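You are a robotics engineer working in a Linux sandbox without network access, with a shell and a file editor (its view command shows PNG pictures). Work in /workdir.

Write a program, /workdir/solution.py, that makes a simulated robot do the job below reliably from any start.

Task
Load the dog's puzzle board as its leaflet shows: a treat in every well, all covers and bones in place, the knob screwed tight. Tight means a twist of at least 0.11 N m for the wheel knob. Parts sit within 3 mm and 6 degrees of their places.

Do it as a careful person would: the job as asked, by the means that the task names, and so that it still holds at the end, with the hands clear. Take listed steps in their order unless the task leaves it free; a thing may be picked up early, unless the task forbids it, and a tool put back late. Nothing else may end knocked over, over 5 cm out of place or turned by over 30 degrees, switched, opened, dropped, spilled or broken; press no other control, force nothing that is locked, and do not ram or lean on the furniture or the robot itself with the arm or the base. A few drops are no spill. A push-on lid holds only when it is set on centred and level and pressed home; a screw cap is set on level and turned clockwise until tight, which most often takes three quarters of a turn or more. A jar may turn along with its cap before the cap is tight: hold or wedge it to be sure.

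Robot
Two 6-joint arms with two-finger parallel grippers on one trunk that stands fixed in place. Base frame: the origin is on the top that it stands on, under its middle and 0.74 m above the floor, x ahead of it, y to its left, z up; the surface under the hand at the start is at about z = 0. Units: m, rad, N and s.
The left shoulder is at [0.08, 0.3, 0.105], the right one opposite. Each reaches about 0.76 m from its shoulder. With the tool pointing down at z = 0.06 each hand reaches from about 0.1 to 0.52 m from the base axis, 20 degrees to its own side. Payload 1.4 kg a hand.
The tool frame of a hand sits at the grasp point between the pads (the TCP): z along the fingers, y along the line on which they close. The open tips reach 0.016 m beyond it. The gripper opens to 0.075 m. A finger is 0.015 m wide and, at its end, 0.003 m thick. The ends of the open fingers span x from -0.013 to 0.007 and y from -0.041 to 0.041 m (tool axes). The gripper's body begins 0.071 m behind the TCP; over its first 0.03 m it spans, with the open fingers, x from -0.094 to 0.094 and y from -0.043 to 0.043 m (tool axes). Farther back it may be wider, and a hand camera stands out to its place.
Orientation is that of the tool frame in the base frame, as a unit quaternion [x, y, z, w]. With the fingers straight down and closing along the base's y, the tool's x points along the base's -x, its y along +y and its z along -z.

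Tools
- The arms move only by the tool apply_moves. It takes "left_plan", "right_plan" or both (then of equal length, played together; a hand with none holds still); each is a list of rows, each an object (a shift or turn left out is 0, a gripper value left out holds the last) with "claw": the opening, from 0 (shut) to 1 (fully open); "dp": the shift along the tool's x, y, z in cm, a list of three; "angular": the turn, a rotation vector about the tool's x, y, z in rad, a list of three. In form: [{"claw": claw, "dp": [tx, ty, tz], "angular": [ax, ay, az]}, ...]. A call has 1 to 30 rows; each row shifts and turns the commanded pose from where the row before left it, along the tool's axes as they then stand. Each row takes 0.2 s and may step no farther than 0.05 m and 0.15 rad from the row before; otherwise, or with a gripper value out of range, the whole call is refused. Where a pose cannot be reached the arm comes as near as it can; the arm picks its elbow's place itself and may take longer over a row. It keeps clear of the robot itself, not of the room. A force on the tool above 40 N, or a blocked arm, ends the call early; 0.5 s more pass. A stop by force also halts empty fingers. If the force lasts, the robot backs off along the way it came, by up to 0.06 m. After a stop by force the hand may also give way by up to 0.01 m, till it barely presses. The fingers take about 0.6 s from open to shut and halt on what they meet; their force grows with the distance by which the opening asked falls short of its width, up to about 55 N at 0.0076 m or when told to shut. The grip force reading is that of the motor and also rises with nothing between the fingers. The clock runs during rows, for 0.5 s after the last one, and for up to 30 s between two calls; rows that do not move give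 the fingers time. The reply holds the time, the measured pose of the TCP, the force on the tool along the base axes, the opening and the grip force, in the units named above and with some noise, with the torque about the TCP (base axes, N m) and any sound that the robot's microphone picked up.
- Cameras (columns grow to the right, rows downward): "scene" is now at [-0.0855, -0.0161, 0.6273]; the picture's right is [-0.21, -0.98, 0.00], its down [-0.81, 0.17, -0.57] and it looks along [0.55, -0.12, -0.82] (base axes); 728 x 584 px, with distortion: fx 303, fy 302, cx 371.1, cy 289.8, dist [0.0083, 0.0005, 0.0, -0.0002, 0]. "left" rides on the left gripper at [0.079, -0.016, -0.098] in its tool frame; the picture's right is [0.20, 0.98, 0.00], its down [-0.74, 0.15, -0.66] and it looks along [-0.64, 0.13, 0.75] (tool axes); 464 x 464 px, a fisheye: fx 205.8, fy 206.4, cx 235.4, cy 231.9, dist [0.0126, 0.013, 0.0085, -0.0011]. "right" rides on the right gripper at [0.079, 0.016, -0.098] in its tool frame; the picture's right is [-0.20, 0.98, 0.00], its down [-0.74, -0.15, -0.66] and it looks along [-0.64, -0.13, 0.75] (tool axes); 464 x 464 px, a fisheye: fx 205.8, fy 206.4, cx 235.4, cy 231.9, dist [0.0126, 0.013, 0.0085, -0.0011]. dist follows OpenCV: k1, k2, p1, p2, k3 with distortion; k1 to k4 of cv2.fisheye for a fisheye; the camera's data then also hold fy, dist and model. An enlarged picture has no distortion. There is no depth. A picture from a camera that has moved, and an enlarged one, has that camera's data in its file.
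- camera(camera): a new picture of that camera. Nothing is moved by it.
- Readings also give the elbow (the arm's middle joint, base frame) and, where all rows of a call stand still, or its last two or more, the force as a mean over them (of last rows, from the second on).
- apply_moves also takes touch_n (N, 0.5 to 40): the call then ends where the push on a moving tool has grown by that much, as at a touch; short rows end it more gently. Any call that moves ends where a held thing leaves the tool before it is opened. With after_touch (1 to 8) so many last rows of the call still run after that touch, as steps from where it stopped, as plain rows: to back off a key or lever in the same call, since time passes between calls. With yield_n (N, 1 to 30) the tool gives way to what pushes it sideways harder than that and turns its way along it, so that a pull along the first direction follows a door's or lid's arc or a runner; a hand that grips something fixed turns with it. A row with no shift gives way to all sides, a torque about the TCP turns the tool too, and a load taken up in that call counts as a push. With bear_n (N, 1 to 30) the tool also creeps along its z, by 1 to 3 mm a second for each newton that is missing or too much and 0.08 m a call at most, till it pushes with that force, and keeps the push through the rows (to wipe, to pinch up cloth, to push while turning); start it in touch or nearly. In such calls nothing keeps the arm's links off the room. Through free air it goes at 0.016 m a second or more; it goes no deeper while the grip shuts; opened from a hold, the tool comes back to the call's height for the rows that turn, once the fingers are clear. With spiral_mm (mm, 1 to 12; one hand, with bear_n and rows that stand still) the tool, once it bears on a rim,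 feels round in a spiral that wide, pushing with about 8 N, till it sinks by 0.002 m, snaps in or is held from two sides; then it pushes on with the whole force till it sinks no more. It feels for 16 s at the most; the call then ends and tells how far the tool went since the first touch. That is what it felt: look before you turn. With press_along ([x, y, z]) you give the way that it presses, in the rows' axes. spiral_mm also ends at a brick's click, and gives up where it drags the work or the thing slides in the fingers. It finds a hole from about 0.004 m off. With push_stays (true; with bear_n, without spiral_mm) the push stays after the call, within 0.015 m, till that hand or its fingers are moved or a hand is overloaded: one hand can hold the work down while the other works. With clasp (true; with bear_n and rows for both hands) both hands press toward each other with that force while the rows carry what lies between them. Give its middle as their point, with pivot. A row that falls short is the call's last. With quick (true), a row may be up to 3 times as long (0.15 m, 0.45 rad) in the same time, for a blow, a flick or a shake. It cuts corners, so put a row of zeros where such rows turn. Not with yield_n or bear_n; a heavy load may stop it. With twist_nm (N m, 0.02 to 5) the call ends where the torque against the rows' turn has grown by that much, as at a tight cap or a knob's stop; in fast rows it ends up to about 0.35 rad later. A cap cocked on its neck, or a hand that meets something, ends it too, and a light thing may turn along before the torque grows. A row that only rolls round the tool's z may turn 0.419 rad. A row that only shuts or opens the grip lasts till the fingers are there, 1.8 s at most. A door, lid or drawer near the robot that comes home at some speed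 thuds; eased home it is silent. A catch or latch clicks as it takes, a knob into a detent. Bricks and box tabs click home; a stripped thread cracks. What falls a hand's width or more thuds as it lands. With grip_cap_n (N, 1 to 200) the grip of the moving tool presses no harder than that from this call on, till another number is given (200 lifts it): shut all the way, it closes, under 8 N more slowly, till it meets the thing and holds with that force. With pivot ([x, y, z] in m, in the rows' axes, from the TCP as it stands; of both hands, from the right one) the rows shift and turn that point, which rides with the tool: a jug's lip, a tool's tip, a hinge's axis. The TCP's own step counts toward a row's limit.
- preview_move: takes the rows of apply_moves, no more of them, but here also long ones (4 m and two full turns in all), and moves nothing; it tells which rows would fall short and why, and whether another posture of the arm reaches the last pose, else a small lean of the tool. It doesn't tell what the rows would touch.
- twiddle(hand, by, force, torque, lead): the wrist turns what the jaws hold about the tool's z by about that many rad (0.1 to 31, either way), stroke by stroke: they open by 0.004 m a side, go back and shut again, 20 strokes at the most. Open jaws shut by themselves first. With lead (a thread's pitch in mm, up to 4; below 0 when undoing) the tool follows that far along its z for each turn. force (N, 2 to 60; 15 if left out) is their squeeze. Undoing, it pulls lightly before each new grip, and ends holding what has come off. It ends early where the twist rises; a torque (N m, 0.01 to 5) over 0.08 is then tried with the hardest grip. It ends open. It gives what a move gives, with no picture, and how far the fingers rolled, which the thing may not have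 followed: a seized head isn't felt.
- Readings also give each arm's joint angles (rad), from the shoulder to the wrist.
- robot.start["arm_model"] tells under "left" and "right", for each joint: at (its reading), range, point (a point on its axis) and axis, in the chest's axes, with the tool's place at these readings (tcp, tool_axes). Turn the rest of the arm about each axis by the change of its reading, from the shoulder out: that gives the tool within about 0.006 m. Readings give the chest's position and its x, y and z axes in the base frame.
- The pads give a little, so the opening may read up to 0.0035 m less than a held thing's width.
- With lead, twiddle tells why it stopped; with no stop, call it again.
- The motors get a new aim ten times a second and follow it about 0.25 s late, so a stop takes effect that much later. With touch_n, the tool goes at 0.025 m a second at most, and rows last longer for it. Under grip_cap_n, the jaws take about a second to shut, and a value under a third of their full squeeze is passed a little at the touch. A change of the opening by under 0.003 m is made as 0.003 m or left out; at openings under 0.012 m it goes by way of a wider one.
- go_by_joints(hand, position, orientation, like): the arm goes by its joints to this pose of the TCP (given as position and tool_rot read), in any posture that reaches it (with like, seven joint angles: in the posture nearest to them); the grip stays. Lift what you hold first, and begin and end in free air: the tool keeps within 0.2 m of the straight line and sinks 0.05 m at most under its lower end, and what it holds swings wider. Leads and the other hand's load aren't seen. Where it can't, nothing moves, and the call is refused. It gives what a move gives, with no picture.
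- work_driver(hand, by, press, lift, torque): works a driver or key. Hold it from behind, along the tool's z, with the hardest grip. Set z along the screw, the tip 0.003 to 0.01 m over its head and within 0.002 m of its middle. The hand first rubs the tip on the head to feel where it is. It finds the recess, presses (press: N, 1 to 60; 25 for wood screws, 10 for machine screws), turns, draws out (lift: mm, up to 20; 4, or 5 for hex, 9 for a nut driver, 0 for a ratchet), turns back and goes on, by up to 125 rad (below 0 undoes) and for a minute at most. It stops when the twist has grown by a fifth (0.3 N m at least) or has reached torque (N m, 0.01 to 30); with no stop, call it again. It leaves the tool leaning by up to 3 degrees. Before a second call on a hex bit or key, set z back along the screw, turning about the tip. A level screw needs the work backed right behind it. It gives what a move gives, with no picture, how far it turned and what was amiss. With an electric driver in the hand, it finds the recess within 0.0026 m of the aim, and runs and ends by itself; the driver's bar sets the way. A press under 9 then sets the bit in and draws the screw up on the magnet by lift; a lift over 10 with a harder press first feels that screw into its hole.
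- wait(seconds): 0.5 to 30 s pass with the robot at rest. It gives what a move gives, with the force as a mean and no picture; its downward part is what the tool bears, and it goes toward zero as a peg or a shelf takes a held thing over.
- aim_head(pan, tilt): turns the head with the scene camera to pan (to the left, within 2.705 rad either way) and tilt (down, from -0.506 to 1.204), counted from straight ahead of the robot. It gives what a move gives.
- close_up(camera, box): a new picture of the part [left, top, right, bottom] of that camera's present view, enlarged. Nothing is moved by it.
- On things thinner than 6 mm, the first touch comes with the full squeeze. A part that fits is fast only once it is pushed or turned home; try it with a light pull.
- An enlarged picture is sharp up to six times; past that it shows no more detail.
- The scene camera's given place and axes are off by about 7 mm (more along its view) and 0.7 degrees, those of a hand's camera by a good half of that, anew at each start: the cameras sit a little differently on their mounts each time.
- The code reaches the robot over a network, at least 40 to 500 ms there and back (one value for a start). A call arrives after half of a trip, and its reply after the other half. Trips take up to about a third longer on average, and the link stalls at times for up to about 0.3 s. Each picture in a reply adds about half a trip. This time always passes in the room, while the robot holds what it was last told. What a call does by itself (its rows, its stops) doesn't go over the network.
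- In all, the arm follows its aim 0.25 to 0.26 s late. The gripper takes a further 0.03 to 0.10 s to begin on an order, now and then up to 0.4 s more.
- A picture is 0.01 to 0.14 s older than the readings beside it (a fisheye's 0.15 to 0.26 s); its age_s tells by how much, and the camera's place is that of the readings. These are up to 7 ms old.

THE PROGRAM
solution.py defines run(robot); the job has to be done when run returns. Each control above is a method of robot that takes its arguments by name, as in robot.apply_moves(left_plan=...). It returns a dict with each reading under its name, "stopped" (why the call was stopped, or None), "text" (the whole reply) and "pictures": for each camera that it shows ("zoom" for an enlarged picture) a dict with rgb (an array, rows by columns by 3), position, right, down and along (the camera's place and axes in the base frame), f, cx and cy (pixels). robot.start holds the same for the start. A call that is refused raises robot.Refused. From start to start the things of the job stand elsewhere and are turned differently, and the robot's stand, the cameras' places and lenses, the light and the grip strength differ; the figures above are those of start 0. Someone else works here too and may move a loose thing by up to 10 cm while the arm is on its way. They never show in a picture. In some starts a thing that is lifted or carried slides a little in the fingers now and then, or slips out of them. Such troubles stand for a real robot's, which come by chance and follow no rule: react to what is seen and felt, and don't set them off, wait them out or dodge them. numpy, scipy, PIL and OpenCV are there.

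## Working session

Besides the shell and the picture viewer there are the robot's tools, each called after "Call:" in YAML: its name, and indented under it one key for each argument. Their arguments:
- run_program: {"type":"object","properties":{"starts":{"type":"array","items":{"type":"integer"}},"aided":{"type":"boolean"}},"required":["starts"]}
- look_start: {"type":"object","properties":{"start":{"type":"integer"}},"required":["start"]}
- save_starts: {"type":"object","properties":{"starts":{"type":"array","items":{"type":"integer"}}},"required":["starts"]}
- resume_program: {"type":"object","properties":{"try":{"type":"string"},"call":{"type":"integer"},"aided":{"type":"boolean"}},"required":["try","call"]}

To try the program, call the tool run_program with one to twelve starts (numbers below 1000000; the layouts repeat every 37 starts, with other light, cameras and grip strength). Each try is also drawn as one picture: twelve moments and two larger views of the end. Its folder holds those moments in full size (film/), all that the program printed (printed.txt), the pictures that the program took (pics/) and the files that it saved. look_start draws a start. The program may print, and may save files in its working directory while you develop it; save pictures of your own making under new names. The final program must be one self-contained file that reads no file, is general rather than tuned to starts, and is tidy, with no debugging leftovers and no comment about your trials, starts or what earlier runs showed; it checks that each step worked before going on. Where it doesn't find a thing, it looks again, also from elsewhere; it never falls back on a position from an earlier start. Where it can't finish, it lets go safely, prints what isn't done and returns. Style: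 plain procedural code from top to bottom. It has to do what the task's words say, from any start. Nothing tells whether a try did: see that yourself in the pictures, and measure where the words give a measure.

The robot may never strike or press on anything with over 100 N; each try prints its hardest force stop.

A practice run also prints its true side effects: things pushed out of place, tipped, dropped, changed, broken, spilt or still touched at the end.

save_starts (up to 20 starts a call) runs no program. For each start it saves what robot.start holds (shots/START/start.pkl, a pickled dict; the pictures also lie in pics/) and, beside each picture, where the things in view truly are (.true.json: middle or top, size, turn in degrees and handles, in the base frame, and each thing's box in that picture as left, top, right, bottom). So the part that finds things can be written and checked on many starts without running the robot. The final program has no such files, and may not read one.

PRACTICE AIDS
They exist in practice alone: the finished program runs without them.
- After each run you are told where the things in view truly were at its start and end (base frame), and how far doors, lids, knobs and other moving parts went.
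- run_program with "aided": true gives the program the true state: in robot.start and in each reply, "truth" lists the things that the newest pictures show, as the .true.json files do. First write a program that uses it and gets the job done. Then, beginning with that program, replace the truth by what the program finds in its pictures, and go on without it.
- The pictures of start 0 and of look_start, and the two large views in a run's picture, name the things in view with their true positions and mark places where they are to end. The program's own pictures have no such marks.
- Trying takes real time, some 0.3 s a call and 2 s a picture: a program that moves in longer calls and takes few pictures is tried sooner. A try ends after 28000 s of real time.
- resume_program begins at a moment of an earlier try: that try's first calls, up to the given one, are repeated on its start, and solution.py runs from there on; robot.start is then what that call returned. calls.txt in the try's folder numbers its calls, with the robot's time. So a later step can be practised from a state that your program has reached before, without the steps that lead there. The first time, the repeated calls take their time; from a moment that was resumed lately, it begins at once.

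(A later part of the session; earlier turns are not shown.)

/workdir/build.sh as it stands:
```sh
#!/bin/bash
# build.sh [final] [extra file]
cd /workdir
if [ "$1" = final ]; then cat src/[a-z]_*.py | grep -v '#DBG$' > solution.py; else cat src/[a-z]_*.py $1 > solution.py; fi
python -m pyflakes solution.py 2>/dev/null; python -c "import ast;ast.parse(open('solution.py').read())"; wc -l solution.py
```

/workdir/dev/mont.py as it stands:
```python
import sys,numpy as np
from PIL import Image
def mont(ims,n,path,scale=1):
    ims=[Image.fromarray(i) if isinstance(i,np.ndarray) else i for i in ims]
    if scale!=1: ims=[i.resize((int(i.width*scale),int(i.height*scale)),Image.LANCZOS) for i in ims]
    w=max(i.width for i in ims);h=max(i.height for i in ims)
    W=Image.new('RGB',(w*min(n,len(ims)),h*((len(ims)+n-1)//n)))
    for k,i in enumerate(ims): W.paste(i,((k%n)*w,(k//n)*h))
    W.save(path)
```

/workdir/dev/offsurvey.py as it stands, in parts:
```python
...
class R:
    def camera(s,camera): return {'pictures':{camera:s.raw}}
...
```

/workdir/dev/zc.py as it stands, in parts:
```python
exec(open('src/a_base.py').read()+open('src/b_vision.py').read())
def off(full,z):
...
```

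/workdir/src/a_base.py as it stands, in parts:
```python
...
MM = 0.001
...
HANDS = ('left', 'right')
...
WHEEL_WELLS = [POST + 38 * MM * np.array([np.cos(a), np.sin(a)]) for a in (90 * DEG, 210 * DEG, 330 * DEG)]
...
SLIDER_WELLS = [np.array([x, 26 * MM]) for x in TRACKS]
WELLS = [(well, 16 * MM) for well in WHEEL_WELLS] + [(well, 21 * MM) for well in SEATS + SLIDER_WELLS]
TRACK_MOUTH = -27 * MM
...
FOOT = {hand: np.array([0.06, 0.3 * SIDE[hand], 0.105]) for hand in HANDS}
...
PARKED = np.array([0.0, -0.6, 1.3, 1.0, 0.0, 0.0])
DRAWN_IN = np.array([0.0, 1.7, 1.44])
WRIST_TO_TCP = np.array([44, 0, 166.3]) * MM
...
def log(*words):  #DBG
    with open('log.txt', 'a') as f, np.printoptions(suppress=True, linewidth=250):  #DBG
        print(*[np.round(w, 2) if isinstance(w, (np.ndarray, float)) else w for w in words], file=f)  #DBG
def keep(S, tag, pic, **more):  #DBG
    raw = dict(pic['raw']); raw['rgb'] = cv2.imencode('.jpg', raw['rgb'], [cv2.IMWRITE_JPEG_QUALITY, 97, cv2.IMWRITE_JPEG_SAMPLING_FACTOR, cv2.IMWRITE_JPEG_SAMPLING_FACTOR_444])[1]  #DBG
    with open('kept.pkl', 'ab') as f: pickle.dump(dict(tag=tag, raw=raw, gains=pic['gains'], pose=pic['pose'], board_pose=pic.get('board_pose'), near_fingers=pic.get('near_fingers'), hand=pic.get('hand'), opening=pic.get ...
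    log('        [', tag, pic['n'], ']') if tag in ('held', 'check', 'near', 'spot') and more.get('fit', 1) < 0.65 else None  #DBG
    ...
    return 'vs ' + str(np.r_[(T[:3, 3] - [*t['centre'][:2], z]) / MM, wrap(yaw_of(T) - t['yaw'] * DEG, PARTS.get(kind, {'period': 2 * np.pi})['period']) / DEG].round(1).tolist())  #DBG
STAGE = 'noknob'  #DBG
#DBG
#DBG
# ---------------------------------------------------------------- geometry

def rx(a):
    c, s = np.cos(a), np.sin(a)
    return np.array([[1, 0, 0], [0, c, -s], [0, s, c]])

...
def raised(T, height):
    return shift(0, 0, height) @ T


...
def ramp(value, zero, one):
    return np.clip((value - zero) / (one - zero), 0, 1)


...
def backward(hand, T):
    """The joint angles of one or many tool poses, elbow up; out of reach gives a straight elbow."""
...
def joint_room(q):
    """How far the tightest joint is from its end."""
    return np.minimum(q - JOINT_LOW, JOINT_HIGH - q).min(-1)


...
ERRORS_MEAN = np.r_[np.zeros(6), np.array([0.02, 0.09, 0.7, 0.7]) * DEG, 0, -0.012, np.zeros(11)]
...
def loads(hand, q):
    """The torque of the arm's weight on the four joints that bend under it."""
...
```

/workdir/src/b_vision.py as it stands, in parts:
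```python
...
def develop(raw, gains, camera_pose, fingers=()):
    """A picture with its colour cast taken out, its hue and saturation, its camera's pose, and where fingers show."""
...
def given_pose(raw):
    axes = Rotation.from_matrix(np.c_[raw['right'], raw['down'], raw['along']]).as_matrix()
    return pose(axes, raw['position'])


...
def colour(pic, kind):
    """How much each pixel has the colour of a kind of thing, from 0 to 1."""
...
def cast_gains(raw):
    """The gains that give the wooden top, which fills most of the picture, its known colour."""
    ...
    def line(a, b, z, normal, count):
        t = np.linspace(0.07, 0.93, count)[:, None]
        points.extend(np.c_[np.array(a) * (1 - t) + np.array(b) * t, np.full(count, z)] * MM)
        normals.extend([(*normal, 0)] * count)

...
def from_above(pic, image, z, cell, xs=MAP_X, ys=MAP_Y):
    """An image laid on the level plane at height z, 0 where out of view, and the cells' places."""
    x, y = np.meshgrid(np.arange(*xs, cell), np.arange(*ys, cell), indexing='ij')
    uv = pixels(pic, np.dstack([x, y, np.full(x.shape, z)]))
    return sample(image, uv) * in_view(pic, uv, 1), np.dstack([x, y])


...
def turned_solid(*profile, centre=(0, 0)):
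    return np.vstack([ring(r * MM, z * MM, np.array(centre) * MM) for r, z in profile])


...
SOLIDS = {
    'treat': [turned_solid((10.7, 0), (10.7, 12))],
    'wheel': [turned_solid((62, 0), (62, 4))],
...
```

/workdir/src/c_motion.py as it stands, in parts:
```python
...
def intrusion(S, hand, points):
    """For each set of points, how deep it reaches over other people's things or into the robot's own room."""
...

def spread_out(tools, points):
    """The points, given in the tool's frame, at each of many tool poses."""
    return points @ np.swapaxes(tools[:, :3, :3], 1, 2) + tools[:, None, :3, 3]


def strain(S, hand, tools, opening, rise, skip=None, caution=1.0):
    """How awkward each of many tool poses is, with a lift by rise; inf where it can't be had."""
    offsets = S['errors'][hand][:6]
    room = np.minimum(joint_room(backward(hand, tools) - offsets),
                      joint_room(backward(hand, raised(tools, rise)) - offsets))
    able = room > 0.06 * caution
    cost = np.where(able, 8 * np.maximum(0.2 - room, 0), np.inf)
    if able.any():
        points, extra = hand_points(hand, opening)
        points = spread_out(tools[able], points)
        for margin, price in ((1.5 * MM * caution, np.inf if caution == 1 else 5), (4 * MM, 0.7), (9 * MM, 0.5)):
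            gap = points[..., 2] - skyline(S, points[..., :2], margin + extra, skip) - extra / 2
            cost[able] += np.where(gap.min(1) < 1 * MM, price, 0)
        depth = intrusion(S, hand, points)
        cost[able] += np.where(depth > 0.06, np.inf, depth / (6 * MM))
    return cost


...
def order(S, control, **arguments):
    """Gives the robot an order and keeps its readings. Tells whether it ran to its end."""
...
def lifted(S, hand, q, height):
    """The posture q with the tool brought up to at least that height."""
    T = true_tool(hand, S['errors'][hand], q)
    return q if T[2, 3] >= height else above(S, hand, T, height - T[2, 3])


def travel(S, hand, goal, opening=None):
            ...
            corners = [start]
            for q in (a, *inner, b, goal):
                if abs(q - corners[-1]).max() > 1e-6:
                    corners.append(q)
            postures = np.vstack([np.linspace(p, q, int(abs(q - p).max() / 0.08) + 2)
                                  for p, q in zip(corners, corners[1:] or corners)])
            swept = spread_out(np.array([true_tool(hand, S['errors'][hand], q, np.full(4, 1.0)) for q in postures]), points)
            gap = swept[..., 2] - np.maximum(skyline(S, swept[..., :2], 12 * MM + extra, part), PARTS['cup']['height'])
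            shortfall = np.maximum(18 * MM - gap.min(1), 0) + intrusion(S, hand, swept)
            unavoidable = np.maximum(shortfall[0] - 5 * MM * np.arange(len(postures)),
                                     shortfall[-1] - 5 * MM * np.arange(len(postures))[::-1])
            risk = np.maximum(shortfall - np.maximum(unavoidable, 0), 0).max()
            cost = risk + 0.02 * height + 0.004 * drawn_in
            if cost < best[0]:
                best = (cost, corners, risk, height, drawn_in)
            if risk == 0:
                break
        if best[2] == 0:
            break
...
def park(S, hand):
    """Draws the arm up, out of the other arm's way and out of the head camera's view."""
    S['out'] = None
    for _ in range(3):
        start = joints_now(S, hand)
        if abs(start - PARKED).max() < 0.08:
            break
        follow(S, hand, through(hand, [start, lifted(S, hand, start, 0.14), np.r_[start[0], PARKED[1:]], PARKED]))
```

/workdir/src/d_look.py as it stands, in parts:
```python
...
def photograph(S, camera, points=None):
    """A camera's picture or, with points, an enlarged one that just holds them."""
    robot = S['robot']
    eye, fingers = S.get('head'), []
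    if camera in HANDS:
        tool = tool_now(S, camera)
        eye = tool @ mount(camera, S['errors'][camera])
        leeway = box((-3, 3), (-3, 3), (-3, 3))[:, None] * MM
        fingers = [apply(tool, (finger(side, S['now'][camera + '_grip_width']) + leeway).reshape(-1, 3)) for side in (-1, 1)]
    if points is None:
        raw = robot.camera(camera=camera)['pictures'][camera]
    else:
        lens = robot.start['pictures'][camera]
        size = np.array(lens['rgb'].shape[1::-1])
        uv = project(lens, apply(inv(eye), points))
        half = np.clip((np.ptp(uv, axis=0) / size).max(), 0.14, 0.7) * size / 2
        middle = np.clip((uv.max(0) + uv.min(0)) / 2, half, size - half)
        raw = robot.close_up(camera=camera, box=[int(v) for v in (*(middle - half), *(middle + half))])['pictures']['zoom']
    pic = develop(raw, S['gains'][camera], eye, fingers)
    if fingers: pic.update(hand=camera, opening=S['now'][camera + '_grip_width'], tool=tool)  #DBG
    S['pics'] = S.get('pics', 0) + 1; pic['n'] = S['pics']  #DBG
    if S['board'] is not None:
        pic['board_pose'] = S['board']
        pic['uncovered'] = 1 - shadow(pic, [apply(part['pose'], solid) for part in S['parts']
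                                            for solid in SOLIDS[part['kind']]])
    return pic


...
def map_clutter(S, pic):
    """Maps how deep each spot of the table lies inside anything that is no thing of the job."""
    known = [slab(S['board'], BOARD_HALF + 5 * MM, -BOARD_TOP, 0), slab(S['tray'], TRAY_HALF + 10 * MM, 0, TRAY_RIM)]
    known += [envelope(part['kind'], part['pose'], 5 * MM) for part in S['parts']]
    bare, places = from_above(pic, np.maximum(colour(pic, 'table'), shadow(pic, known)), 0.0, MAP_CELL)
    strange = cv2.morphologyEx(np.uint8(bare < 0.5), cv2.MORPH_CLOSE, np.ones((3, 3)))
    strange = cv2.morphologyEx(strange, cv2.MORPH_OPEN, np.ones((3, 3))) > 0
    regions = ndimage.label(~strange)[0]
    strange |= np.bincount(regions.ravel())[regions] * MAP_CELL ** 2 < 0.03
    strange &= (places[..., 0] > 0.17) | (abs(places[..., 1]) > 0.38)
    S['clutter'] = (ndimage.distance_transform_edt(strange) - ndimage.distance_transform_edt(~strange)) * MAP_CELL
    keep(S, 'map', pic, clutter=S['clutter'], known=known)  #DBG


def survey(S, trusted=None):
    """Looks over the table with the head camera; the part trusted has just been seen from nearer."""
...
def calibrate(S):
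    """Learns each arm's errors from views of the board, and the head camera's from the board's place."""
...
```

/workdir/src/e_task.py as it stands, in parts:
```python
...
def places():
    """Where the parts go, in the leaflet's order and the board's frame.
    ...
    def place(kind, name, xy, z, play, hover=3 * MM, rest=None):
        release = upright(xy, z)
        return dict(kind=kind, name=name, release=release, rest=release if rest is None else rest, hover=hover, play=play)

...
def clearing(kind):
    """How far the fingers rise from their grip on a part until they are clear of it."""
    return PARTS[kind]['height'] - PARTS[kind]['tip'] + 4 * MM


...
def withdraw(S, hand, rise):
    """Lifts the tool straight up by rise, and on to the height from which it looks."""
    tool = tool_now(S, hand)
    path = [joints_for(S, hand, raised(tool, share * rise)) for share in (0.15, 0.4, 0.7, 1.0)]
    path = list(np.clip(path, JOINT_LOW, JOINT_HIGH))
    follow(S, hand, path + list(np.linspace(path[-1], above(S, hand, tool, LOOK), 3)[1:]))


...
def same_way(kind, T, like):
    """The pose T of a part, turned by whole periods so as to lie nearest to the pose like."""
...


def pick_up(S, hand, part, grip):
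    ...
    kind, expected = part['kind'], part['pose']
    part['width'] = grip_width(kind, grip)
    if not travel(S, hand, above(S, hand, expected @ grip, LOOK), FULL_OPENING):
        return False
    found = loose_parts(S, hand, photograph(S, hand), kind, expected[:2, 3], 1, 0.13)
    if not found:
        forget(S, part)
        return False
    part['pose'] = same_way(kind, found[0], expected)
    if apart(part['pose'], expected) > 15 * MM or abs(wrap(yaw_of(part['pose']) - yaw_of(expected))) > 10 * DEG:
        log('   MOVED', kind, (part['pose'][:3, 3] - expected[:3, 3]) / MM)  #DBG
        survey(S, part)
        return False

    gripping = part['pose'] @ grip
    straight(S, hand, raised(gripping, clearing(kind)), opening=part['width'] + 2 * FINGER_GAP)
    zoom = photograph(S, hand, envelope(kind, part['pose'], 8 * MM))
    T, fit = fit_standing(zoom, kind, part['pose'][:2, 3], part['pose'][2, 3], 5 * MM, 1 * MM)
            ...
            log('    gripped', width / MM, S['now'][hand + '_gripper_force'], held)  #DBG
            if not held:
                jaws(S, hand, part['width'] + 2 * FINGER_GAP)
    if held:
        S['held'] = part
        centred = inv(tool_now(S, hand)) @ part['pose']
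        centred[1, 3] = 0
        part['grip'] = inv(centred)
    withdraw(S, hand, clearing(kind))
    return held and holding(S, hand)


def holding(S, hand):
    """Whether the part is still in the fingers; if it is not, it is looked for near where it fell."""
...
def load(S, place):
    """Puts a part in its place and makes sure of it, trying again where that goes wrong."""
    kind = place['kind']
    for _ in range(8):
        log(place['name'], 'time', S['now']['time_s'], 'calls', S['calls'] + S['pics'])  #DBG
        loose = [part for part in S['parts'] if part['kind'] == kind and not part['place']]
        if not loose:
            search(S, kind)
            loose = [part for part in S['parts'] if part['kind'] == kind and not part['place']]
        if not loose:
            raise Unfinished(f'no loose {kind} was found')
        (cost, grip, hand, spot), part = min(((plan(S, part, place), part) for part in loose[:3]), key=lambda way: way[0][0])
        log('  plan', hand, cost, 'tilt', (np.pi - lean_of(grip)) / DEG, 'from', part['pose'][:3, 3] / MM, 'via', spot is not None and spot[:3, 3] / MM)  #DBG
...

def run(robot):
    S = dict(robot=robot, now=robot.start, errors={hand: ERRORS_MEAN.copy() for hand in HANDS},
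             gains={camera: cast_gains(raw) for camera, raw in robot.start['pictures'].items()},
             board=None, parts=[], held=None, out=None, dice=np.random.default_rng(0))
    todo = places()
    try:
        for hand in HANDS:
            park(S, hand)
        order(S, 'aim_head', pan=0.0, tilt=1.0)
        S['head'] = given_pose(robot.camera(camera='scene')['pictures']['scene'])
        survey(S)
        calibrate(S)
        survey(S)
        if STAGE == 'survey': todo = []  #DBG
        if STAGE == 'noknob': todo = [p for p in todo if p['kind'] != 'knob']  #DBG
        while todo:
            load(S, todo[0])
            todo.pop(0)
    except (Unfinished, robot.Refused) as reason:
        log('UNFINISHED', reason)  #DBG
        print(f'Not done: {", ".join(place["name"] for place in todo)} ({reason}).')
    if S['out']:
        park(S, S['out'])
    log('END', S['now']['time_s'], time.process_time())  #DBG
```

View /workdir/pics/show.png

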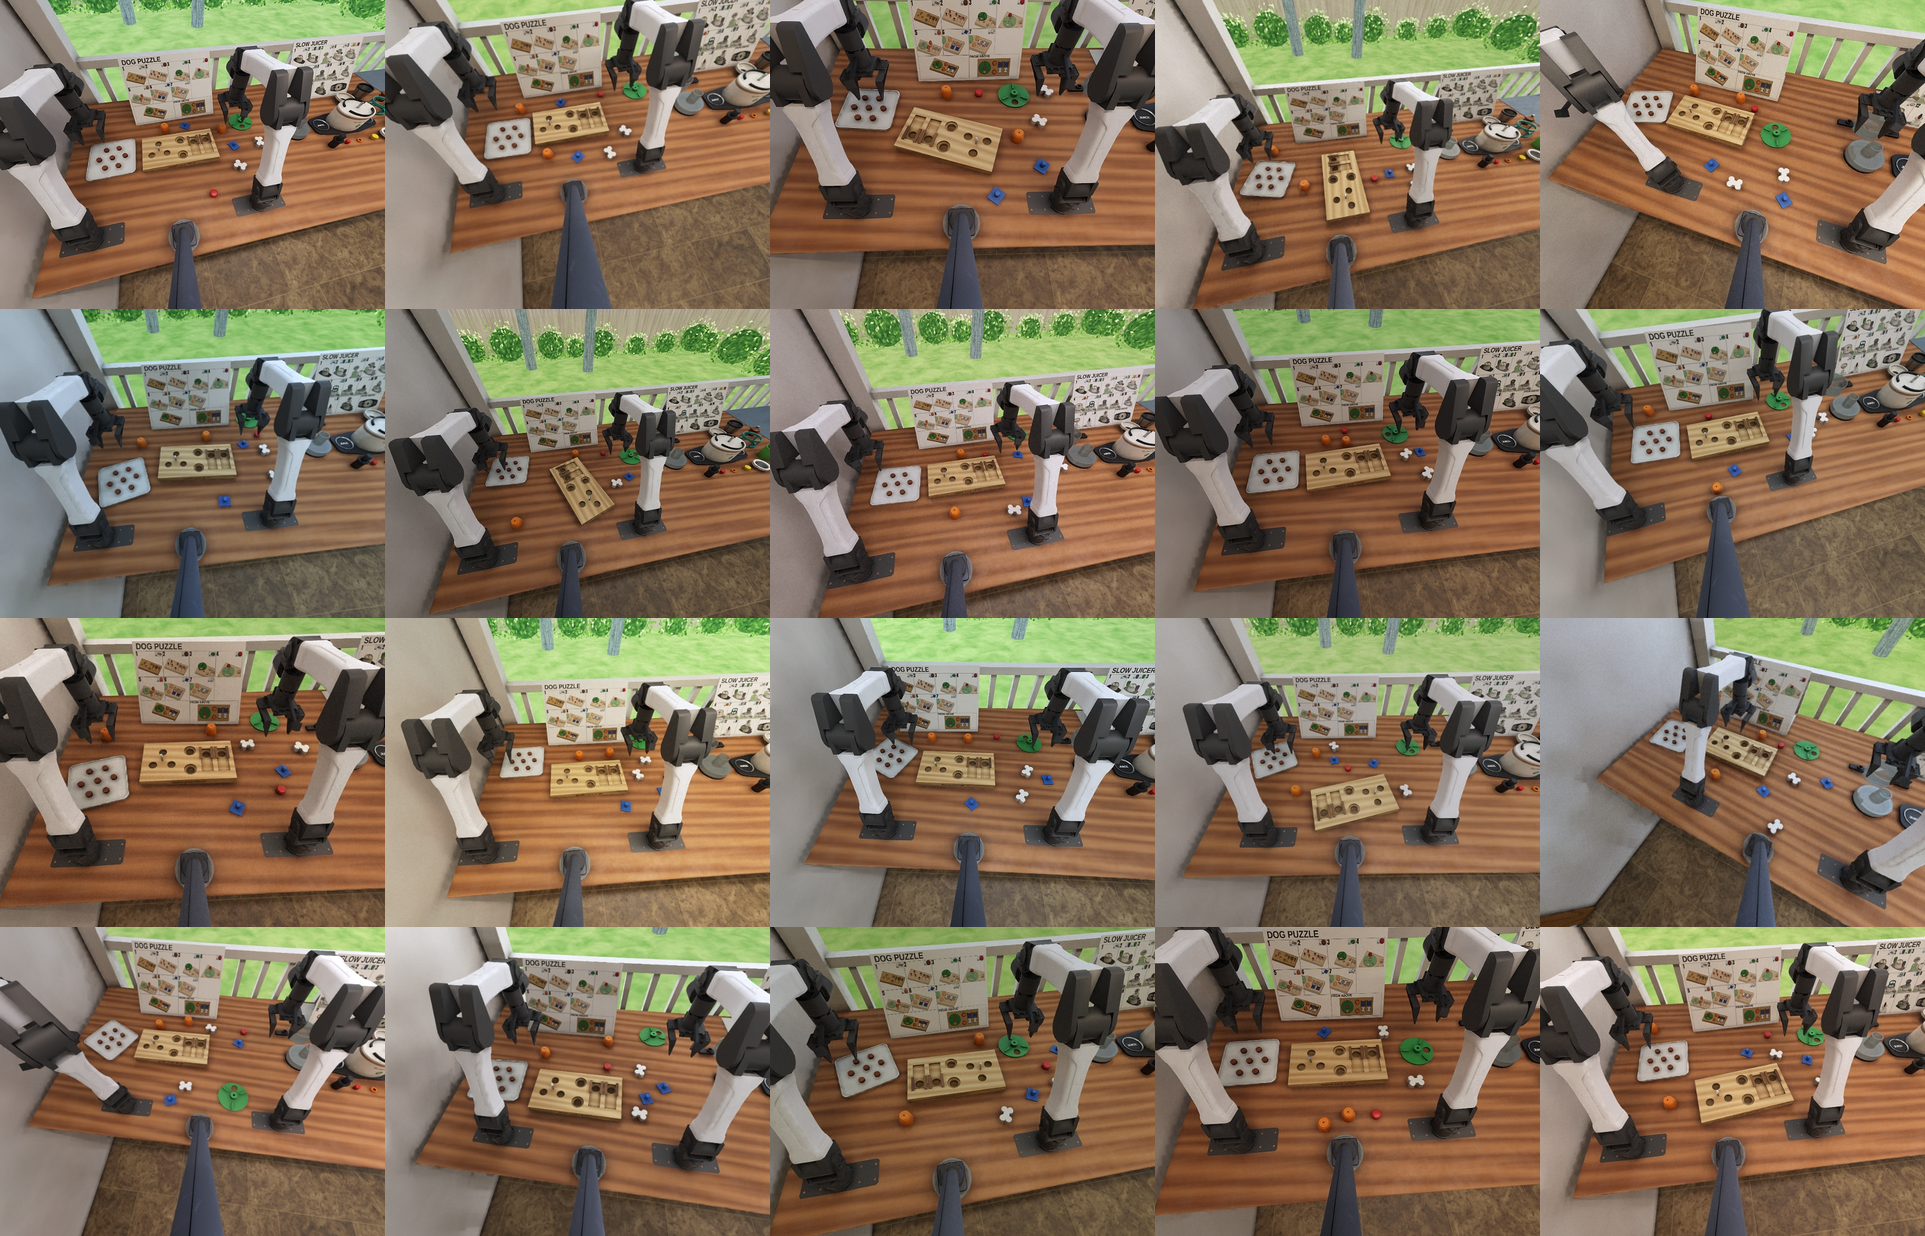

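```bash
cd /workdir && cat > dev/wall.py <<'EOF'
import sys; sys.path.insert(0,'dev')
from lib import *
ims=[]
for k in range(20):
    st=pickle.load(open(f'shots/{k}/start.pkl','rb')); raw=st['pictures']['scene']
    pic=develop(raw,cast_gains(raw),given_pose(raw))
    top,pl=from_above(pic,colour(pic,'table'),0,2*MM,(-0.2,0.8),(0.2,0.7))
    rgb=np.dstack([from_above(pic,pic['rgb'][...,c],0,2*MM,(-0.2,0.8),(0.2,0.7))[0] for c in range(3)])
    ims.append(np.clip(rgb,0,255).astype(np.uint8)[::-1,::-1].copy())
    for y in (0.4,0.45,0.5,0.55): cv2.line(ims[-1],(int((0.7-y)/.002),0),(int((0.7-y)/.002),500),(0,255,255),1)
    ys=[pl[0,np.nonzero(r>.5)[0].max(),1] if (r>.5).any() else 0 for r in top]
    print(k,np.array([np.percentile(ys[a:a+75],80) for a in (50,125,200,275)])*1000)
mont(ims,10,'pics/show.png',0.75)
EOF
python dev/wall.py
```

```text
0 [468. 468. 464. 470.]
1 [452.  452.  438.4 454. ]
2 [556.4 572.  570.  510. ]
3 [450. 450. 440. 446.]
4 [698. 698. 622. 698.]
5 [452. 452. 452. 452.]
6 [444. 444. 440. 440.]
7 [394.  328.4 392.  390. ]
8 [448.  448.  440.4 444. ]
9 [406.  344.4 410.  410. ]
10 [512.  514.  466.4 518. ]
11 [400.  334.4 398.  400. ]
12 [538. 538. 538. 486.]
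13 [560.  560.  560.  520.4]
14 [698.  698.  680.4 698. ]
15 [662.  662.  632.4 656. ]
16 [542. 542. 542. 500.]
17 [474. 476. 474. 476.]
18 [510.  512.  464.4 516. ]
19 [470.  470.  450.4 466. ]
```

View /workdir/pics/show.png

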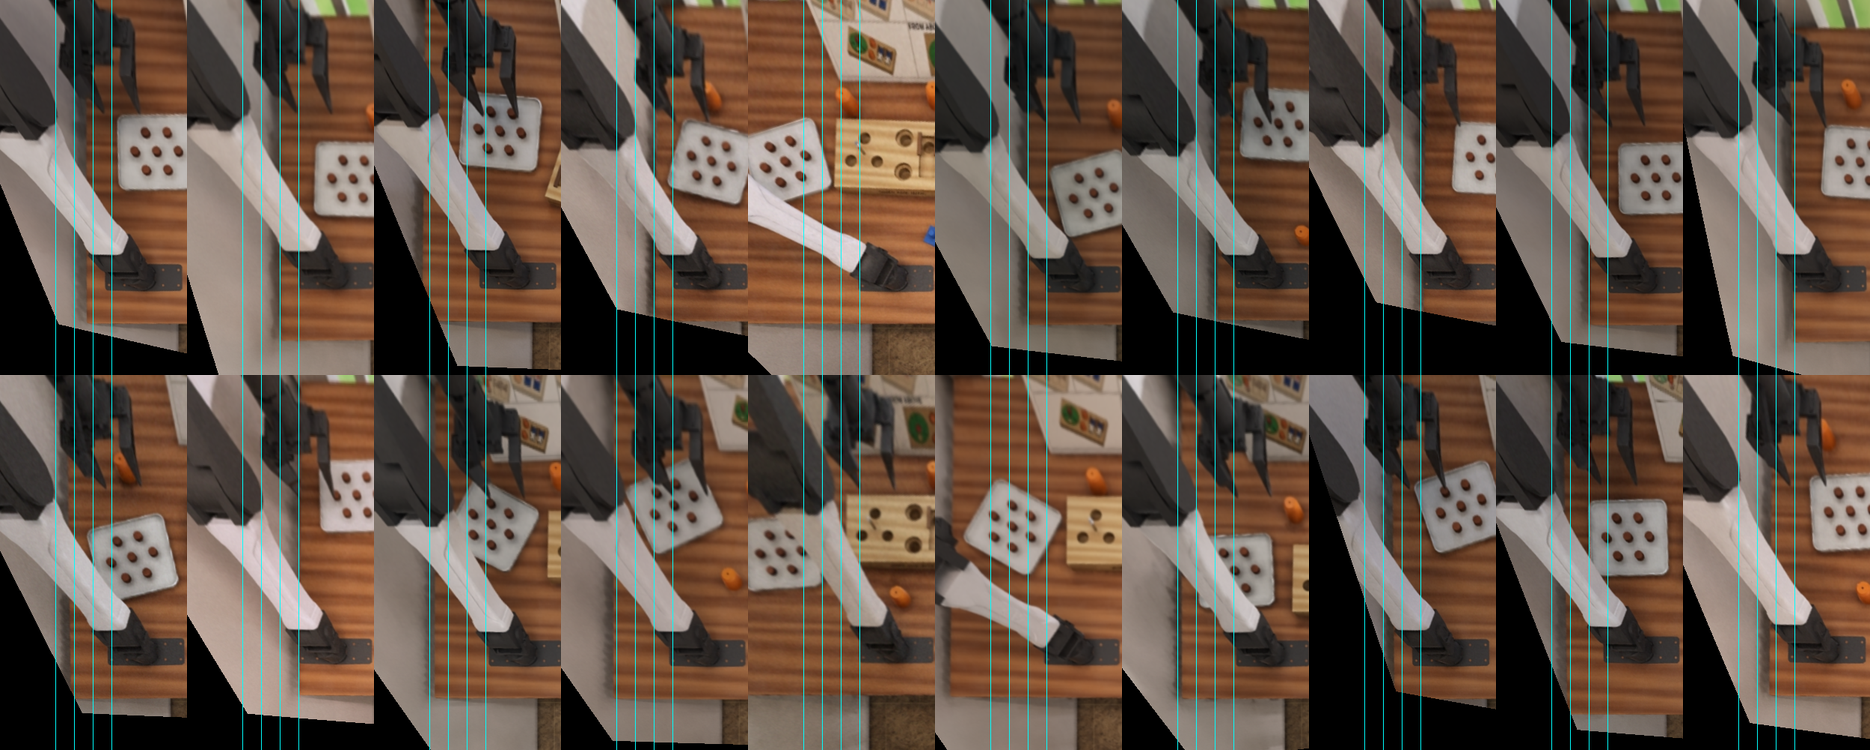

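```bash
cd /workdir && python - <<'EOF'
def sub(p,a,b,n=1):
    s=open(p).read(); assert a in s,(p,a); open(p,'w').write(s.replace(a,b) if n==0 else s.replace(a,b,n))
sub('src/a_base.py',"WELLS = [(well, 16 * MM) for well in WHEEL_WELLS] + [(well, 21 * MM)","WELLS = [(well, 13 * MM) for well in WHEEL_WELLS] + [(well, 20 * MM)")
sub('src/a_base.py',"DRAWN_IN =","RAISED = np.array([0.0, 0.0, 1.3, 1.4, 0.0, 0.0])\nDRAWN_IN =")
sub('src/a_base.py',"STAGE = 'noknob'  #DBG","""STAGE = 'noknob'  #DBG
RESUME = None  #DBG
def checkpoint(S, name):  #DBG
    n = S['calls'] + S['pics'] + 1; log(name, 'time', S['now']['time_s'], 'call', n)  #DBG
    state = {k: v for k, v in S.items() if k not in ('robot', 'now', 'lenses')}  #DBG
    state['now'] = {k: v for k, v in S['now'].items() if k != 'pictures'}  #DBG
    state['lenses'] = {k: {**v, 'rgb': np.broadcast_to(np.uint8(0), v['rgb'].shape)} for k, v in S['lenses'].items()}  #DBG
    import zlib; os.makedirs('states', exist_ok=True); open(f'states/{n}', 'wb').write(zlib.compress(pickle.dumps(state)))  #DBG""")
sub('src/b_vision.py',"turned_solid((10.7, 0), (10.7, 12))","turned_solid((10.6, 0), (10.8, 2), (10.8, 8.9), (8.7, 12))")
sub('src/c_motion.py','''def spread_out(''','''def wall_gap(S, hand, q, points):
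    """For each posture, with its points on the hand, how far hand and elbow stay from the table's two ends."""
    elbow = 0.02 + 0.264 * np.sin(q[:, 1]) - 0.06 * np.maximum(np.cos(q[:, 1] + q[:, 2]), 0) - 0.045
    corners = FOOT[hand][1] + (elbow * np.sin(q[:, 0]))[:, None] + np.cos(q[:, :1]) * [-0.045, 0.045]
    y = np.hstack([corners, points[..., 1]])
    return np.minimum(y - S['walls'][0], S['walls'][1] - y).min(1)


def spread_out(''')
sub('src/c_motion.py','''    room = np.minimum(joint_room(backward(hand, tools) - offsets),
                      joint_room(backward(hand, raised(tools, rise)) - offsets))
''','''    q = backward(hand, tools)
    room = np.minimum(joint_room(q - offsets), joint_room(backward(hand, raised(tools, rise)) - offsets))
''')
sub('src/c_motion.py','''        cost[able] += np.where(depth > 0.06, np.inf, depth / (6 * MM))
''','''        gap = wall_gap(S, hand, q[able], points)
        cost[able] += np.where((depth > 0.06) | (gap < 8 * MM * caution), np.inf, depth / (6 * MM) + 3 * ramp(gap, 0.03, 0))
''')
sub('src/c_motion.py','''+ intrusion(S, hand, swept)
''','''+ intrusion(S, hand, swept)
            shortfall += 3 * np.maximum(20 * MM - wall_gap(S, hand, postures, swept), 0)
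''')
sub('src/c_motion.py',"[start, lifted(S, hand, start, 0.14), np.r_[start[0], PARKED[1:]], PARKED]","[start, lifted(S, hand, start, 0.14), np.r_[start[0], RAISED[1:]], RAISED, PARKED]")
sub('src/d_look.py','''    regions = ndimage.label''','''    sideways = places[0, :, 1]
    open_top = sideways[(~strange)[(places[:, 0, 0] > 0.2) & (places[:, 0, 0] < 0.55)].mean(0) > 0.25]
    S['walls'] = (min(open_top.min(), -0.385), max(open_top.max(), 0.385))
    regions = ndimage.label''')
sub('src/d_look.py',"keep(S, 'map', pic,","log('  walls', S['walls']); keep(S, 'map', pic,")
sub('src/d_look.py',"lens = robot.start['pictures'][camera]","lens = S['lenses'][camera]")
s=open('src/e_task.py').read()
s=s[:s.index('def run(robot):')]+'''def run(robot):
    S = dict(robot=robot, now=robot.start, errors={hand: ERRORS_MEAN.copy() for hand in HANDS},
             board=None, parts=[], held=None, out=None, todo=places(), dice=np.random.default_rng(0))
    if RESUME: import zlib, base64; S.update(pickle.loads(zlib.decompress(base64.b64decode(RESUME))))  #DBG
    try:
        if not RESUME:  #DBG
          prepare(S)
        if STAGE == 'survey': S['todo'] = []  #DBG
        if STAGE == 'noknob': S['todo'] = [p for p in S['todo'] if p['kind'] != 'knob']  #DBG
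        while S['todo']:
            load(S, S['todo'][0])
            S['todo'].pop(0)
    except (Unfinished, robot.Refused) as reason:
        log('UNFINISHED', reason)  #DBG
        print(f'Not done: {", ".join(place["name"] for place in S["todo"])} ({reason}).')
    if S['out']:
        park(S, S['out'])
    log('END', S['now']['time_s'], time.process_time())  #DBG
'''
s=s.replace('def run(robot):','''def prepare(S):
    """Clears the head camera's view, finds the things and learns the arms' errors."""
    robot = S['robot']
    S['lenses'] = robot.start['pictures']
    S['gains'] = {camera: cast_gains(raw) for camera, raw in S['lenses'].items()}
    for hand in HANDS:
        park(S, hand)
    order(S, 'aim_head', pan=0.0, tilt=1.0)
    S['head'] = given_pose(robot.camera(camera='scene')['pictures']['scene'])
    survey(S)
    calibrate(S)
    survey(S)


def run(robot):''')
s=s.replace("log(place['name'], 'time', S['now']['time_s'], 'calls', S['calls'] + S['pics'])","checkpoint(S, place['name'])")
s=s.replace("        if not RESUME:  #DBG\n          prepare(S)\n","        prepare(S)\n").replace("    robot = S['robot']\n    S['lenses']","    if RESUME: return  #DBG\n    robot = S['robot']\n    S['lenses']")
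s=s.replace('''    part['pose'] = same_way(kind, found[0], expected)
    if apart''','''    part['pose'] = same_way(kind, found[0], expected)
    if apart''')
s=s.replace('''    withdraw(S, hand, clearing(kind))
    return held and holding(S, hand)''','''    else:
        part['pose'][2, 3] = expected[2, 3]
    withdraw(S, hand, clearing(kind))
    return held and holding(S, hand)''')
open('src/e_task.py','w').write(s)
EOF
cat > resume.sh <<'EOF'
#!/bin/bash
# resume.sh run call [extra file]
cd /workdir; ./build.sh $3
python - "$1" "$2" <<'PY'
import sys,base64
b=base64.b64encode(open(f'runs/{sys.argv[1]}/states/{sys.argv[2]}','rb').read()).decode()
s=open('solution.py').read().replace('RESUME = None  #DBG',f'RESUME = "{b}"  #DBG'); open('solution.py','w').write(s); print(len(b))
PY
EOF
chmod +x resume.sh; ./build.sh
```

```text
1691 solution.py
```

Call:
run_program:
  starts: [0,1,2,11]
  aided: true

```text
start 0: the program ran to its end; ended at 481 s after 345 calls; force stops 0; side effects: none; picture: runs/009_start0/film.png
truly, at the start (base frame, m): puzzle board middle [0.36, -0.04, 0.033], turned -90.0 degrees; dog treat middle [0.381, 0.206, 0.01], turned -89.0 degrees; dog treat middle [0.428, 0.235, 0.01], turned -66.0 degrees; dog treat middle [0.427, 0.29, 0.01], turned -43.0 degrees; dog treat middle [0.379, 0.316, 0.01], turned -20.0 degrees; dog treat middle [0.332, 0.288, 0.01], turned 3.0 degrees; dog treat middle [0.333, 0.233, 0.01], turned 26.0 degrees; dog treat middle [0.38, 0.261, 0.01], turned 49.0 degrees; puzzle wheel middle [0.487, -0.388, 0.011], turned -97.0 degrees; hiding cup middle [0.445, -0.269, 0.021], turned 136.0 degrees; hiding cup middle [0.508, 0.014, 0.021], turned -22.0 degrees; puzzle slider middle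 [0.34, -0.298, 0.014], turned 112.0 degrees; locking bone middle [0.224, -0.284, 0.011], turned -40.0 degrees; puzzle slider middle [0.516, -0.09, 0.014], turned -35.0 degrees; locking bone middle [0.332, -0.423, 0.011], turned 83.0 degrees; wheel knob middle [0.127, -0.138, 0.011], turned -36.0 degrees
truly, at the end (base frame, m): puzzle board middle [0.359, -0.043, 0.033], turned -90.0 degrees; dog treat middle [0.395, 0.048, 0.025], turned -68.0 degrees; dog treat middle [0.34, 0.016, 0.025], turned -65.0 degrees; dog treat middle [0.385, -0.172, 0.018], turned -44.0 degrees; dog treat middle [0.385, -0.107, 0.018], turned -107.0 degrees; dog treat middle [0.401, -0.05, 0.018], turned 64.0 degrees; dog treat middle [0.34, 0.083, 0.025], turned 27.0 degrees; dog treat middle [0.318, -0.048, 0.018], turned 48.0 degrees; puzzle wheel middle [0.487, -0.388, 0.011], turned -97.0 degrees; hiding cup middle [0.445, -0.269, 0.021], turned 136.0 degrees; hiding cup middle [0.508, 0.014, 0.021], turned -22.0 degrees; puzzle slider middle [0.34, -0.298, 0.014], turned 112.0 degrees; locking bone middle [0.224, -0.284, 0.011], turned -40.0 degrees; puzzle slider middle [0.516, -0.09, 0.014], turned -35.0 degrees; locking bone middle [0.332, -0.423, 0.011], turned 83.0 degrees; wheel knob middle [0.127, -0.138, 0.011], turned -36.0 degrees
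Not done: treat 7, wheel, cup 1, cup 2, slider 1, slider 2, bone 1, bone 2 (the treat is out of reach).

start 1: the program ran to its end; ended at 1574 s after 1545 calls; force stops 0; side effects: none; picture: runs/009_start1/film.png
truly, at the start (base frame, m): puzzle board middle [0.322, -0.038, 0.033], turned -90.0 degrees; dog treat middle [0.307, 0.195, 0.01], turned -92.0 degrees; dog treat middle [0.355, 0.221, 0.01], turned -69.0 degrees; dog treat middle [0.357, 0.276, 0.01], turned -46.0 degrees; dog treat middle [0.31, 0.305, 0.01], turned -23.0 degrees; dog treat middle [0.262, 0.279, 0.01], turned 0.0 degrees; dog treat middle [0.26, 0.224, 0.01], turned 23.0 degrees; dog treat middle [0.308, 0.25, 0.01], turned 46.0 degrees; puzzle wheel middle [0.475, -0.416, 0.011], turned 99.0 degrees; hiding cup middle [0.458, 0.187, 0.021], turned 163.0 degrees; hiding cup middle [0.187, 0.082, 0.021], turned -124.0 degrees; puzzle slider middle [0.153, -0.044, 0.014], turned -144.0 degrees; locking bone middle [0.14, -0.181, 0.011], turned 108.0 degrees; puzzle slider middle [0.469, -0.014, 0.014], turned 45.0 degrees; locking bone middle [0.233, -0.28, 0.011], turned 129.0 degrees; wheel knob middle [0.478, -0.228, 0.011], turned -73.0 degrees
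truly, at the end (base frame, m): puzzle board middle [0.322, -0.017, 0.033], turned -91.0 degrees; dog treat middle [0.347, -0.146, 0.018], turned 44.0 degrees; dog treat middle [0.348, -0.085, 0.018], turned -46.0 degrees; puzzle wheel middle [0.324, 0.075, 0.044], turned -93.0 degrees; hiding cup middle [0.28, -0.025, 0.047], turned 169.0 degrees; hiding cup middle [0.364, -0.026, 0.047], turned -145.0 degrees; puzzle slider middle [0.346, -0.086, 0.04], turned -91.0 degrees; locking bone middle [0.14, -0.181, 0.011], turned 108.0 degrees; puzzle slider middle [0.347, -0.144, 0.04], turned 90.0 degrees; locking bone middle [0.176, 0.001, 0.011], turned 0.0 degrees; wheel knob middle [0.478, -0.228, 0.011], turned -73.0 degrees
Not done: bone 1, bone 2 (the bone 1 would not go in).

start 2: the program ran to its end; ended at 430 s after 286 calls; force stops 0; side effects: none; picture: runs/009_start2/film.png
truly, at the start (base frame, m): puzzle board middle [0.282, 0.036, 0.033], turned 72.0 degrees; dog treat middle [0.427, 0.29, 0.01], turned -94.0 degrees; dog treat middle [0.476, 0.314, 0.01], turned -71.0 degrees; dog treat middle [0.48, 0.369, 0.01], turned -48.0 degrees; dog treat middle [0.435, 0.4, 0.01], turned -25.0 degrees; dog treat middle [0.385, 0.376, 0.01], turned -2.0 degrees; dog treat middle [0.381, 0.321, 0.01], turned 21.0 degrees; dog treat middle [0.431, 0.345, 0.01], turned 44.0 degrees; puzzle wheel middle [0.495, -0.215, 0.011], turned -90.0 degrees; hiding cup middle [0.501, 0.054, 0.021], turned 104.0 degrees; hiding cup middle [0.29, -0.199, 0.021], turned 143.0 degrees; puzzle slider middle [0.084, -0.108, 0.014], turned 51.0 degrees; locking bone middle [0.359, -0.289, 0.011], turned -36.0 degrees; puzzle slider middle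 [0.181, -0.267, 0.014], turned -127.0 degrees; locking bone middle [0.506, -0.345, 0.011], turned -49.0 degrees; wheel knob middle [0.503, -0.075, 0.011], turned 70.0 degrees
truly, at the end (base frame, m): puzzle board middle [0.283, 0.049, 0.033], turned 71.0 degrees; dog treat middle [0.26, -0.077, 0.025], turned -96.0 degrees; dog treat middle [0.324, 0.039, 0.018], turned -69.0 degrees; dog treat middle [0.301, 0.179, 0.018], turned -45.0 degrees; dog treat middle [0.279, 0.119, 0.018], turned -2.0 degrees; dog treat middle [0.246, 0.068, 0.018], turned 2.0 degrees; dog treat middle [0.215, -0.026, 0.025], turned 14.0 degrees; dog treat middle [0.282, -0.014, 0.025], turned 47.0 degrees; puzzle wheel middle [0.495, -0.215, 0.011], turned -90.0 degrees; hiding cup middle [0.501, 0.054, 0.021], turned 104.0 degrees; hiding cup middle [0.29, -0.199, 0.021], turned 143.0 degrees; puzzle slider middle [0.084, -0.108, 0.014], turned 51.0 degrees; locking bone middle [0.359, -0.289, 0.011], turned -36.0 degrees; puzzle slider middle [0.181, -0.267, 0.014], turned -127.0 degrees; locking bone middle [0.506, -0.345, 0.011], turned -49.0 degrees; wheel knob middle [0.503, -0.075, 0.011], turned 70.0 degrees
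Not done: treat 7, wheel, cup 1, cup 2, slider 1, slider 2, bone 1, bone 2 (the treat is out of reach).

start 11: the program ran to its end; ended at 1954 s after 1765 calls; force stops 0; side effects: none; picture: runs/009_start11/film.png
truly, at the start (base frame, m): puzzle board middle [0.344, -0.072, 0.033], turned -89.0 degrees; dog treat middle [0.479, 0.185, 0.01], turned -88.0 degrees; dog treat middle [0.526, 0.214, 0.01], turned -65.0 degrees; dog treat middle [0.524, 0.269, 0.01], turned -42.0 degrees; dog treat middle [0.476, 0.295, 0.01], turned -19.0 degrees; dog treat middle [0.429, 0.266, 0.01], turned 4.0 degrees; dog treat middle [0.431, 0.211, 0.01], turned 27.0 degrees; dog treat middle [0.478, 0.24, 0.01], turned 50.0 degrees; puzzle wheel middle [0.587, -0.388, 0.011], turned -174.0 degrees; hiding cup middle [0.487, -0.042, 0.021], turned 104.0 degrees; hiding cup middle [0.497, -0.2, 0.021], turned -27.0 degrees; puzzle slider middle [0.202, -0.22, 0.014], turned 75.0 degrees; locking bone middle [0.352, -0.31, 0.011], turned -71.0 degrees; puzzle slider middle [0.259, -0.401, 0.014], turned -86.0 degrees; locking bone middle [0.438, -0.371, 0.011], turned 177.0 degrees; wheel knob middle [0.334, -0.445, 0.011], turned -160.0 degrees
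truly, at the end (base frame, m): puzzle board middle [0.325, -0.089, 0.033], turned -95.0 degrees; dog treat middle [0.336, -0.219, 0.018], turned -80.0 degrees; dog treat middle [0.346, -0.156, 0.018], turned 66.0 degrees; dog treat middle [0.367, -0.099, 0.018], turned 59.0 degrees; puzzle wheel middle [0.334, 0.002, 0.044], turned -95.0 degrees; hiding cup middle [0.283, -0.092, 0.047], turned 109.0 degrees; hiding cup middle [0.365, -0.101, 0.047], turned -31.0 degrees; puzzle slider middle [0.344, -0.159, 0.04], turned 85.0 degrees; locking bone middle [0.352, -0.31, 0.011], turned -71.0 degrees; puzzle slider middle [0.338, -0.217, 0.04], turned -95.0 degrees; locking bone middle [0.196, 0.002, 0.011], turned 179.0 degrees; wheel knob middle [0.334, -0.445, 0.011], turned -160.0 degrees
Not done: bone 1, bone 2 (the bone 1 would not go in).
```

```bash
cd /workdir && cat > dev/brief.sh <<'EOF'
#!/bin/bash
# brief.sh run from-pattern [lines]
sed -n "/^$2/,\$p" /workdir/runs/$1/log.txt | grep -v "settle\|      miss\|\[ spot\|\[ near\|\[ held\|\[ check\|      board [0-9]\|spot .* scene" | cut -c1-${4:-140} | head -${3:-100}
EOF
chmod +x dev/brief.sh; grep -h "STOPPED\|TEXT\|LOST\|STUCK\|NOT SEATED\|MOVED\|UNFIN" runs/009_start*/log.txt | cut -c1-220 | head -70
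```

```text
   STUCK treat 1
   STUCK treat 1
   STUCK treat 1
   STUCK treat 2
   STUCK treat 6
   NOT SEATED treat 7
UNFINISHED the treat is out of reach
   STUCK treat 1
   STUCK treat 3
   STUCK wheel
   STUCK wheel
   STUCK wheel
   STUCK wheel
   STUCK wheel
   STUCK slider 2
   STUCK slider 2
   STUCK bone 1
   STUCK bone 1
   STUCK bone 1
   STUCK bone 1
   STUCK bone 1
   STUCK bone 1
   STUCK bone 1
   STUCK bone 1
   STUCK bone 1
   STUCK bone 1
   STUCK bone 1
   STUCK bone 1
   STUCK bone 1
   STUCK bone 1
   STUCK bone 1
   STUCK bone 1
   STUCK bone 1
   STUCK bone 1
   STUCK bone 1
   STUCK bone 1
   STUCK bone 1
   STUCK bone 1
   STUCK bone 1
   STUCK bone 1
   MOVED bone [ -2.15 -29.38   1.24]
   STUCK bone 1
   STUCK bone 1
   STUCK bone 1
   STUCK bone 1
   STUCK bone 1
   STUCK bone 1
   STUCK bone 1
   STUCK bone 1
   STUCK bone 1
   STUCK bone 1
   STUCK bone 1
   STUCK bone 1
   STUCK bone 1
   STUCK bone 1
   STUCK bone 1
   STUCK bone 1
   STUCK bone 1
   STUCK bone 1
UNFINISHED the bone 1 would not go in
   STUCK treat 2
   STUCK treat 5
   MOVED wheel [ 5.43 -1.66 -0.73]
   MOVED wheel [-1.   -0.24 -0.23]
   STUCK wheel
   STUCK wheel
   STUCK wheel
   STUCK wheel
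   STUCK wheel
   STUCK wheel
```

```bash
cd /workdir && grep -h "check treat\|sunk\|gripped" runs/009_start{0,2}/log.txt | cut -c1-150; dev/brief.sh 009_start0 "treat 7" 30
```

```text
    gripped 20.2 8.1 True
     sunk [ 0.21 -0.08  2.35] [2.6, -1.1, 0.1]
     sunk [ 0.95 -0.37  2.13] [-2.6, 0.3, -1.3]
     sunk [ 0.55 -0.83  2.14] [-0.8, -0.2, 0.2]
     sunk [-0.3   0.19  0.17] [1.1, -0.7, 0.1]
     check treat 1 0.96 [ 0.71 -2.46  0.13 -0.12  0.21  0.  ] vs [-3.5, 12.0, 0.3, 0.0]
    gripped 20.2 8.0 True
     sunk [ 0.66 -1.05  2.38] [-0.3, 0.2, 0.2]
     sunk [-0.    1.38 -0.21] [-1.5, 0.4, -0.3]
     check treat 2 0.93 [-1.08 -0.94 -0.01 -0.05  0.06 -0.  ] vs [-4.6, 10.1, 0.6, 0.0]
    gripped 20.7 4.2 True
     sunk [-0.16 -1.06  0.31] [0.1, -0.6, 0.3]
     check treat 3 0.91 [ 1.28 -0.94  0.14  0.14 -0.4  -0.  ] vs [-2.1, 9.8, 0.7, 0.0]
    gripped 20.2 6.8 True
     sunk [ 0.01 -0.41  1.41] [0.1, 0.4, 0.3]
     check treat 4 0.97 [ 0.97 -0.04  0.1  -0.03  0.1  -0.  ] vs [1.4, 12.6, 0.8, 0.0]
    gripped 20.0 5.6 True
     sunk [-0.44  0.4  -4.73] [1.5, -1.9, 1.0]
     check treat 5 0.97 [-0.67  0.13  0.07  0.22  0.05 -0.  ] vs [1.1, 9.3, 0.3, 0.0]
    gripped 20.0 7.1 True
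     sunk [2.66 1.02 6.1 ] [2.0, -0.6, 1.2]
     sunk [-1.04  0.19 -3.39] [-0.3, -0.6, 0.0]
     check treat 6 0.97 [-2.43 -0.32  0.2   0.13  0.14 -0.  ] vs [3.0, 12.2, 0.3, 0.0]
    gripped 20.0 6.9 True
    gripped 20.0 5.8 True
     sunk [ 0.8   0.44 -0.46] [-0.7, -0.2, 1.1]
    gripped 20.1 7.3 True
     sunk [-0.01 -0.36 -0.55] [-1.4, 1.2, -0.4]
     check treat 1 0.86 [-1.25  2.01 -0.05 -0.06 -0.05 -0.  ] vs [-2.2, 7.3, -0.4, 0.0]
    gripped 20.5 5.5 True
     sunk [-0.55 -1.11 -0.25] [0.1, -0.4, 0.5]
     check treat 2 0.93 [-1.29  0.34 -0.04 -0.27 -0.12 -0.  ] vs [0.6, 7.8, -0.0, 0.0]
    gripped 20.5 4.4 True
     sunk [ 0.98 -2.08  3.14] [-0.5, -0.3, 0.3]
     sunk [-0.18  1.22  2.36] [-1.4, 0.8, 0.0]
     sunk [ 0.63 -1.11  2.25] [0.4, -0.1, 1.4]
     sunk [ 0.98 -1.6   2.41] [-0.3, -0.5, 0.7]
     sunk [-0.3   0.21  0.66] [0.8, -0.8, 0.1]
     check treat 3 0.88 [ 0.12  0.28  0.26 -0.17  0.13  0.  ] vs [-4.4, 8.8, 0.3, 0.0]
    gripped 20.5 4.9 True
     sunk [ 0.42 -1.83  2.27] [-0.7, 0.3, 0.0]
     sunk [ 1.81  0.13 -0.08] [0.4, 0.0, 0.4]
     check treat 4 0.94 [ 0.24 -1.63  0.19 -0.08 -0.11 -0.  ] vs [-7.7, 8.0, -0.1, 0.0]
    gripped 20.1 6.2 True
     sunk [-0.76 -1.57 -0.43] [-1.1, 0.2, 0.9]
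     check treat 5 0.85 [-2.29  0.26  0.11 -0.01 -0.02  0.  ] vs [-4.9, 11.1, 0.3, 0.0]
    gripped 20.5 4.9 True
     sunk [-1.09 -1.18 -1.35] [-0.8, 0.1, 1.6]
     check treat 6 0.91 [-2.05 -0.26  0.41 -0.19 -0.08 -0.  ] vs [-9.3, 8.8, 0.3, 0.0]
    gripped 19.8 7.1 True
     sunk [0.33 0.6  1.54] [0.7, -0.6, 2.1]
     check treat 7 0.4 [-3.3   2.65  0.01 -0.03  0.02 -0.  ] vs [-15.3, 7.9, 1.1, 0.0]
treat 7 time 404.8 call 308
  plan left 3.83 tilt 0.0 from [416.52 301.53   5.08] via [295.65   4.31  32.  ]
    travel left risk 0.0 height 0.08 in 0.0
    spot treat left [417.52 302.53] 4.0 fit 0.97 vs [-11.3, 12.3, 0.7, 0.0]
    near look 0.99 [-0.48  0.02  0.49] vs [-11.8, 12.3, 1.1, 0.0]
    gripped 20.0 6.9 True
    travel left risk 0.0 height 0.1 in 0.0
      held 0.91 [ 0.52  0.05  0.7  -0.01  0.07 -0.  ]
treat 7 time 430.5 call 322
  plan right 0.83 tilt 8.0 from [296.41   3.65  32.  ] via False
    travel right risk 12.38 height 0.06 in 0.5
    spot treat right [297.41   2.65] 32.0 fit 0.92 vs [0.3, 8.8, 0.9, 0.0]
    near look 0.95 [-0.7  -0.32 -0.  ] vs [-0.4, 8.4, 0.9, 0.0]
    gripped 20.0 5.8 True
    travel right risk 0.0 height 0.08 in 0.0
      held 0.88 [-0.43 -0.16  1.1  -0.06  0.55  0.  ]
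     miss [ 2.06  1.42 15.95 -0.02  0.21 -0.25]
      held 0.89 [-0.33 -0.09  0.44 -0.03  0.12 -0.  ]
     miss [ 0.53  0.1  -0.11  0.01  0.21  0.31]
     sunk [ 0.8   0.44 -0.46] [-0.7, -0.2, 1.1]
      board search 94 441
   NOT SEATED treat 7
treat 7 time 468.6 call 343
  plan left inf tilt 0.0 from [ 389.18 -154.76   12.  ] via False
UNFINISHED the treat is out of reach
END 480.6 27.56
```

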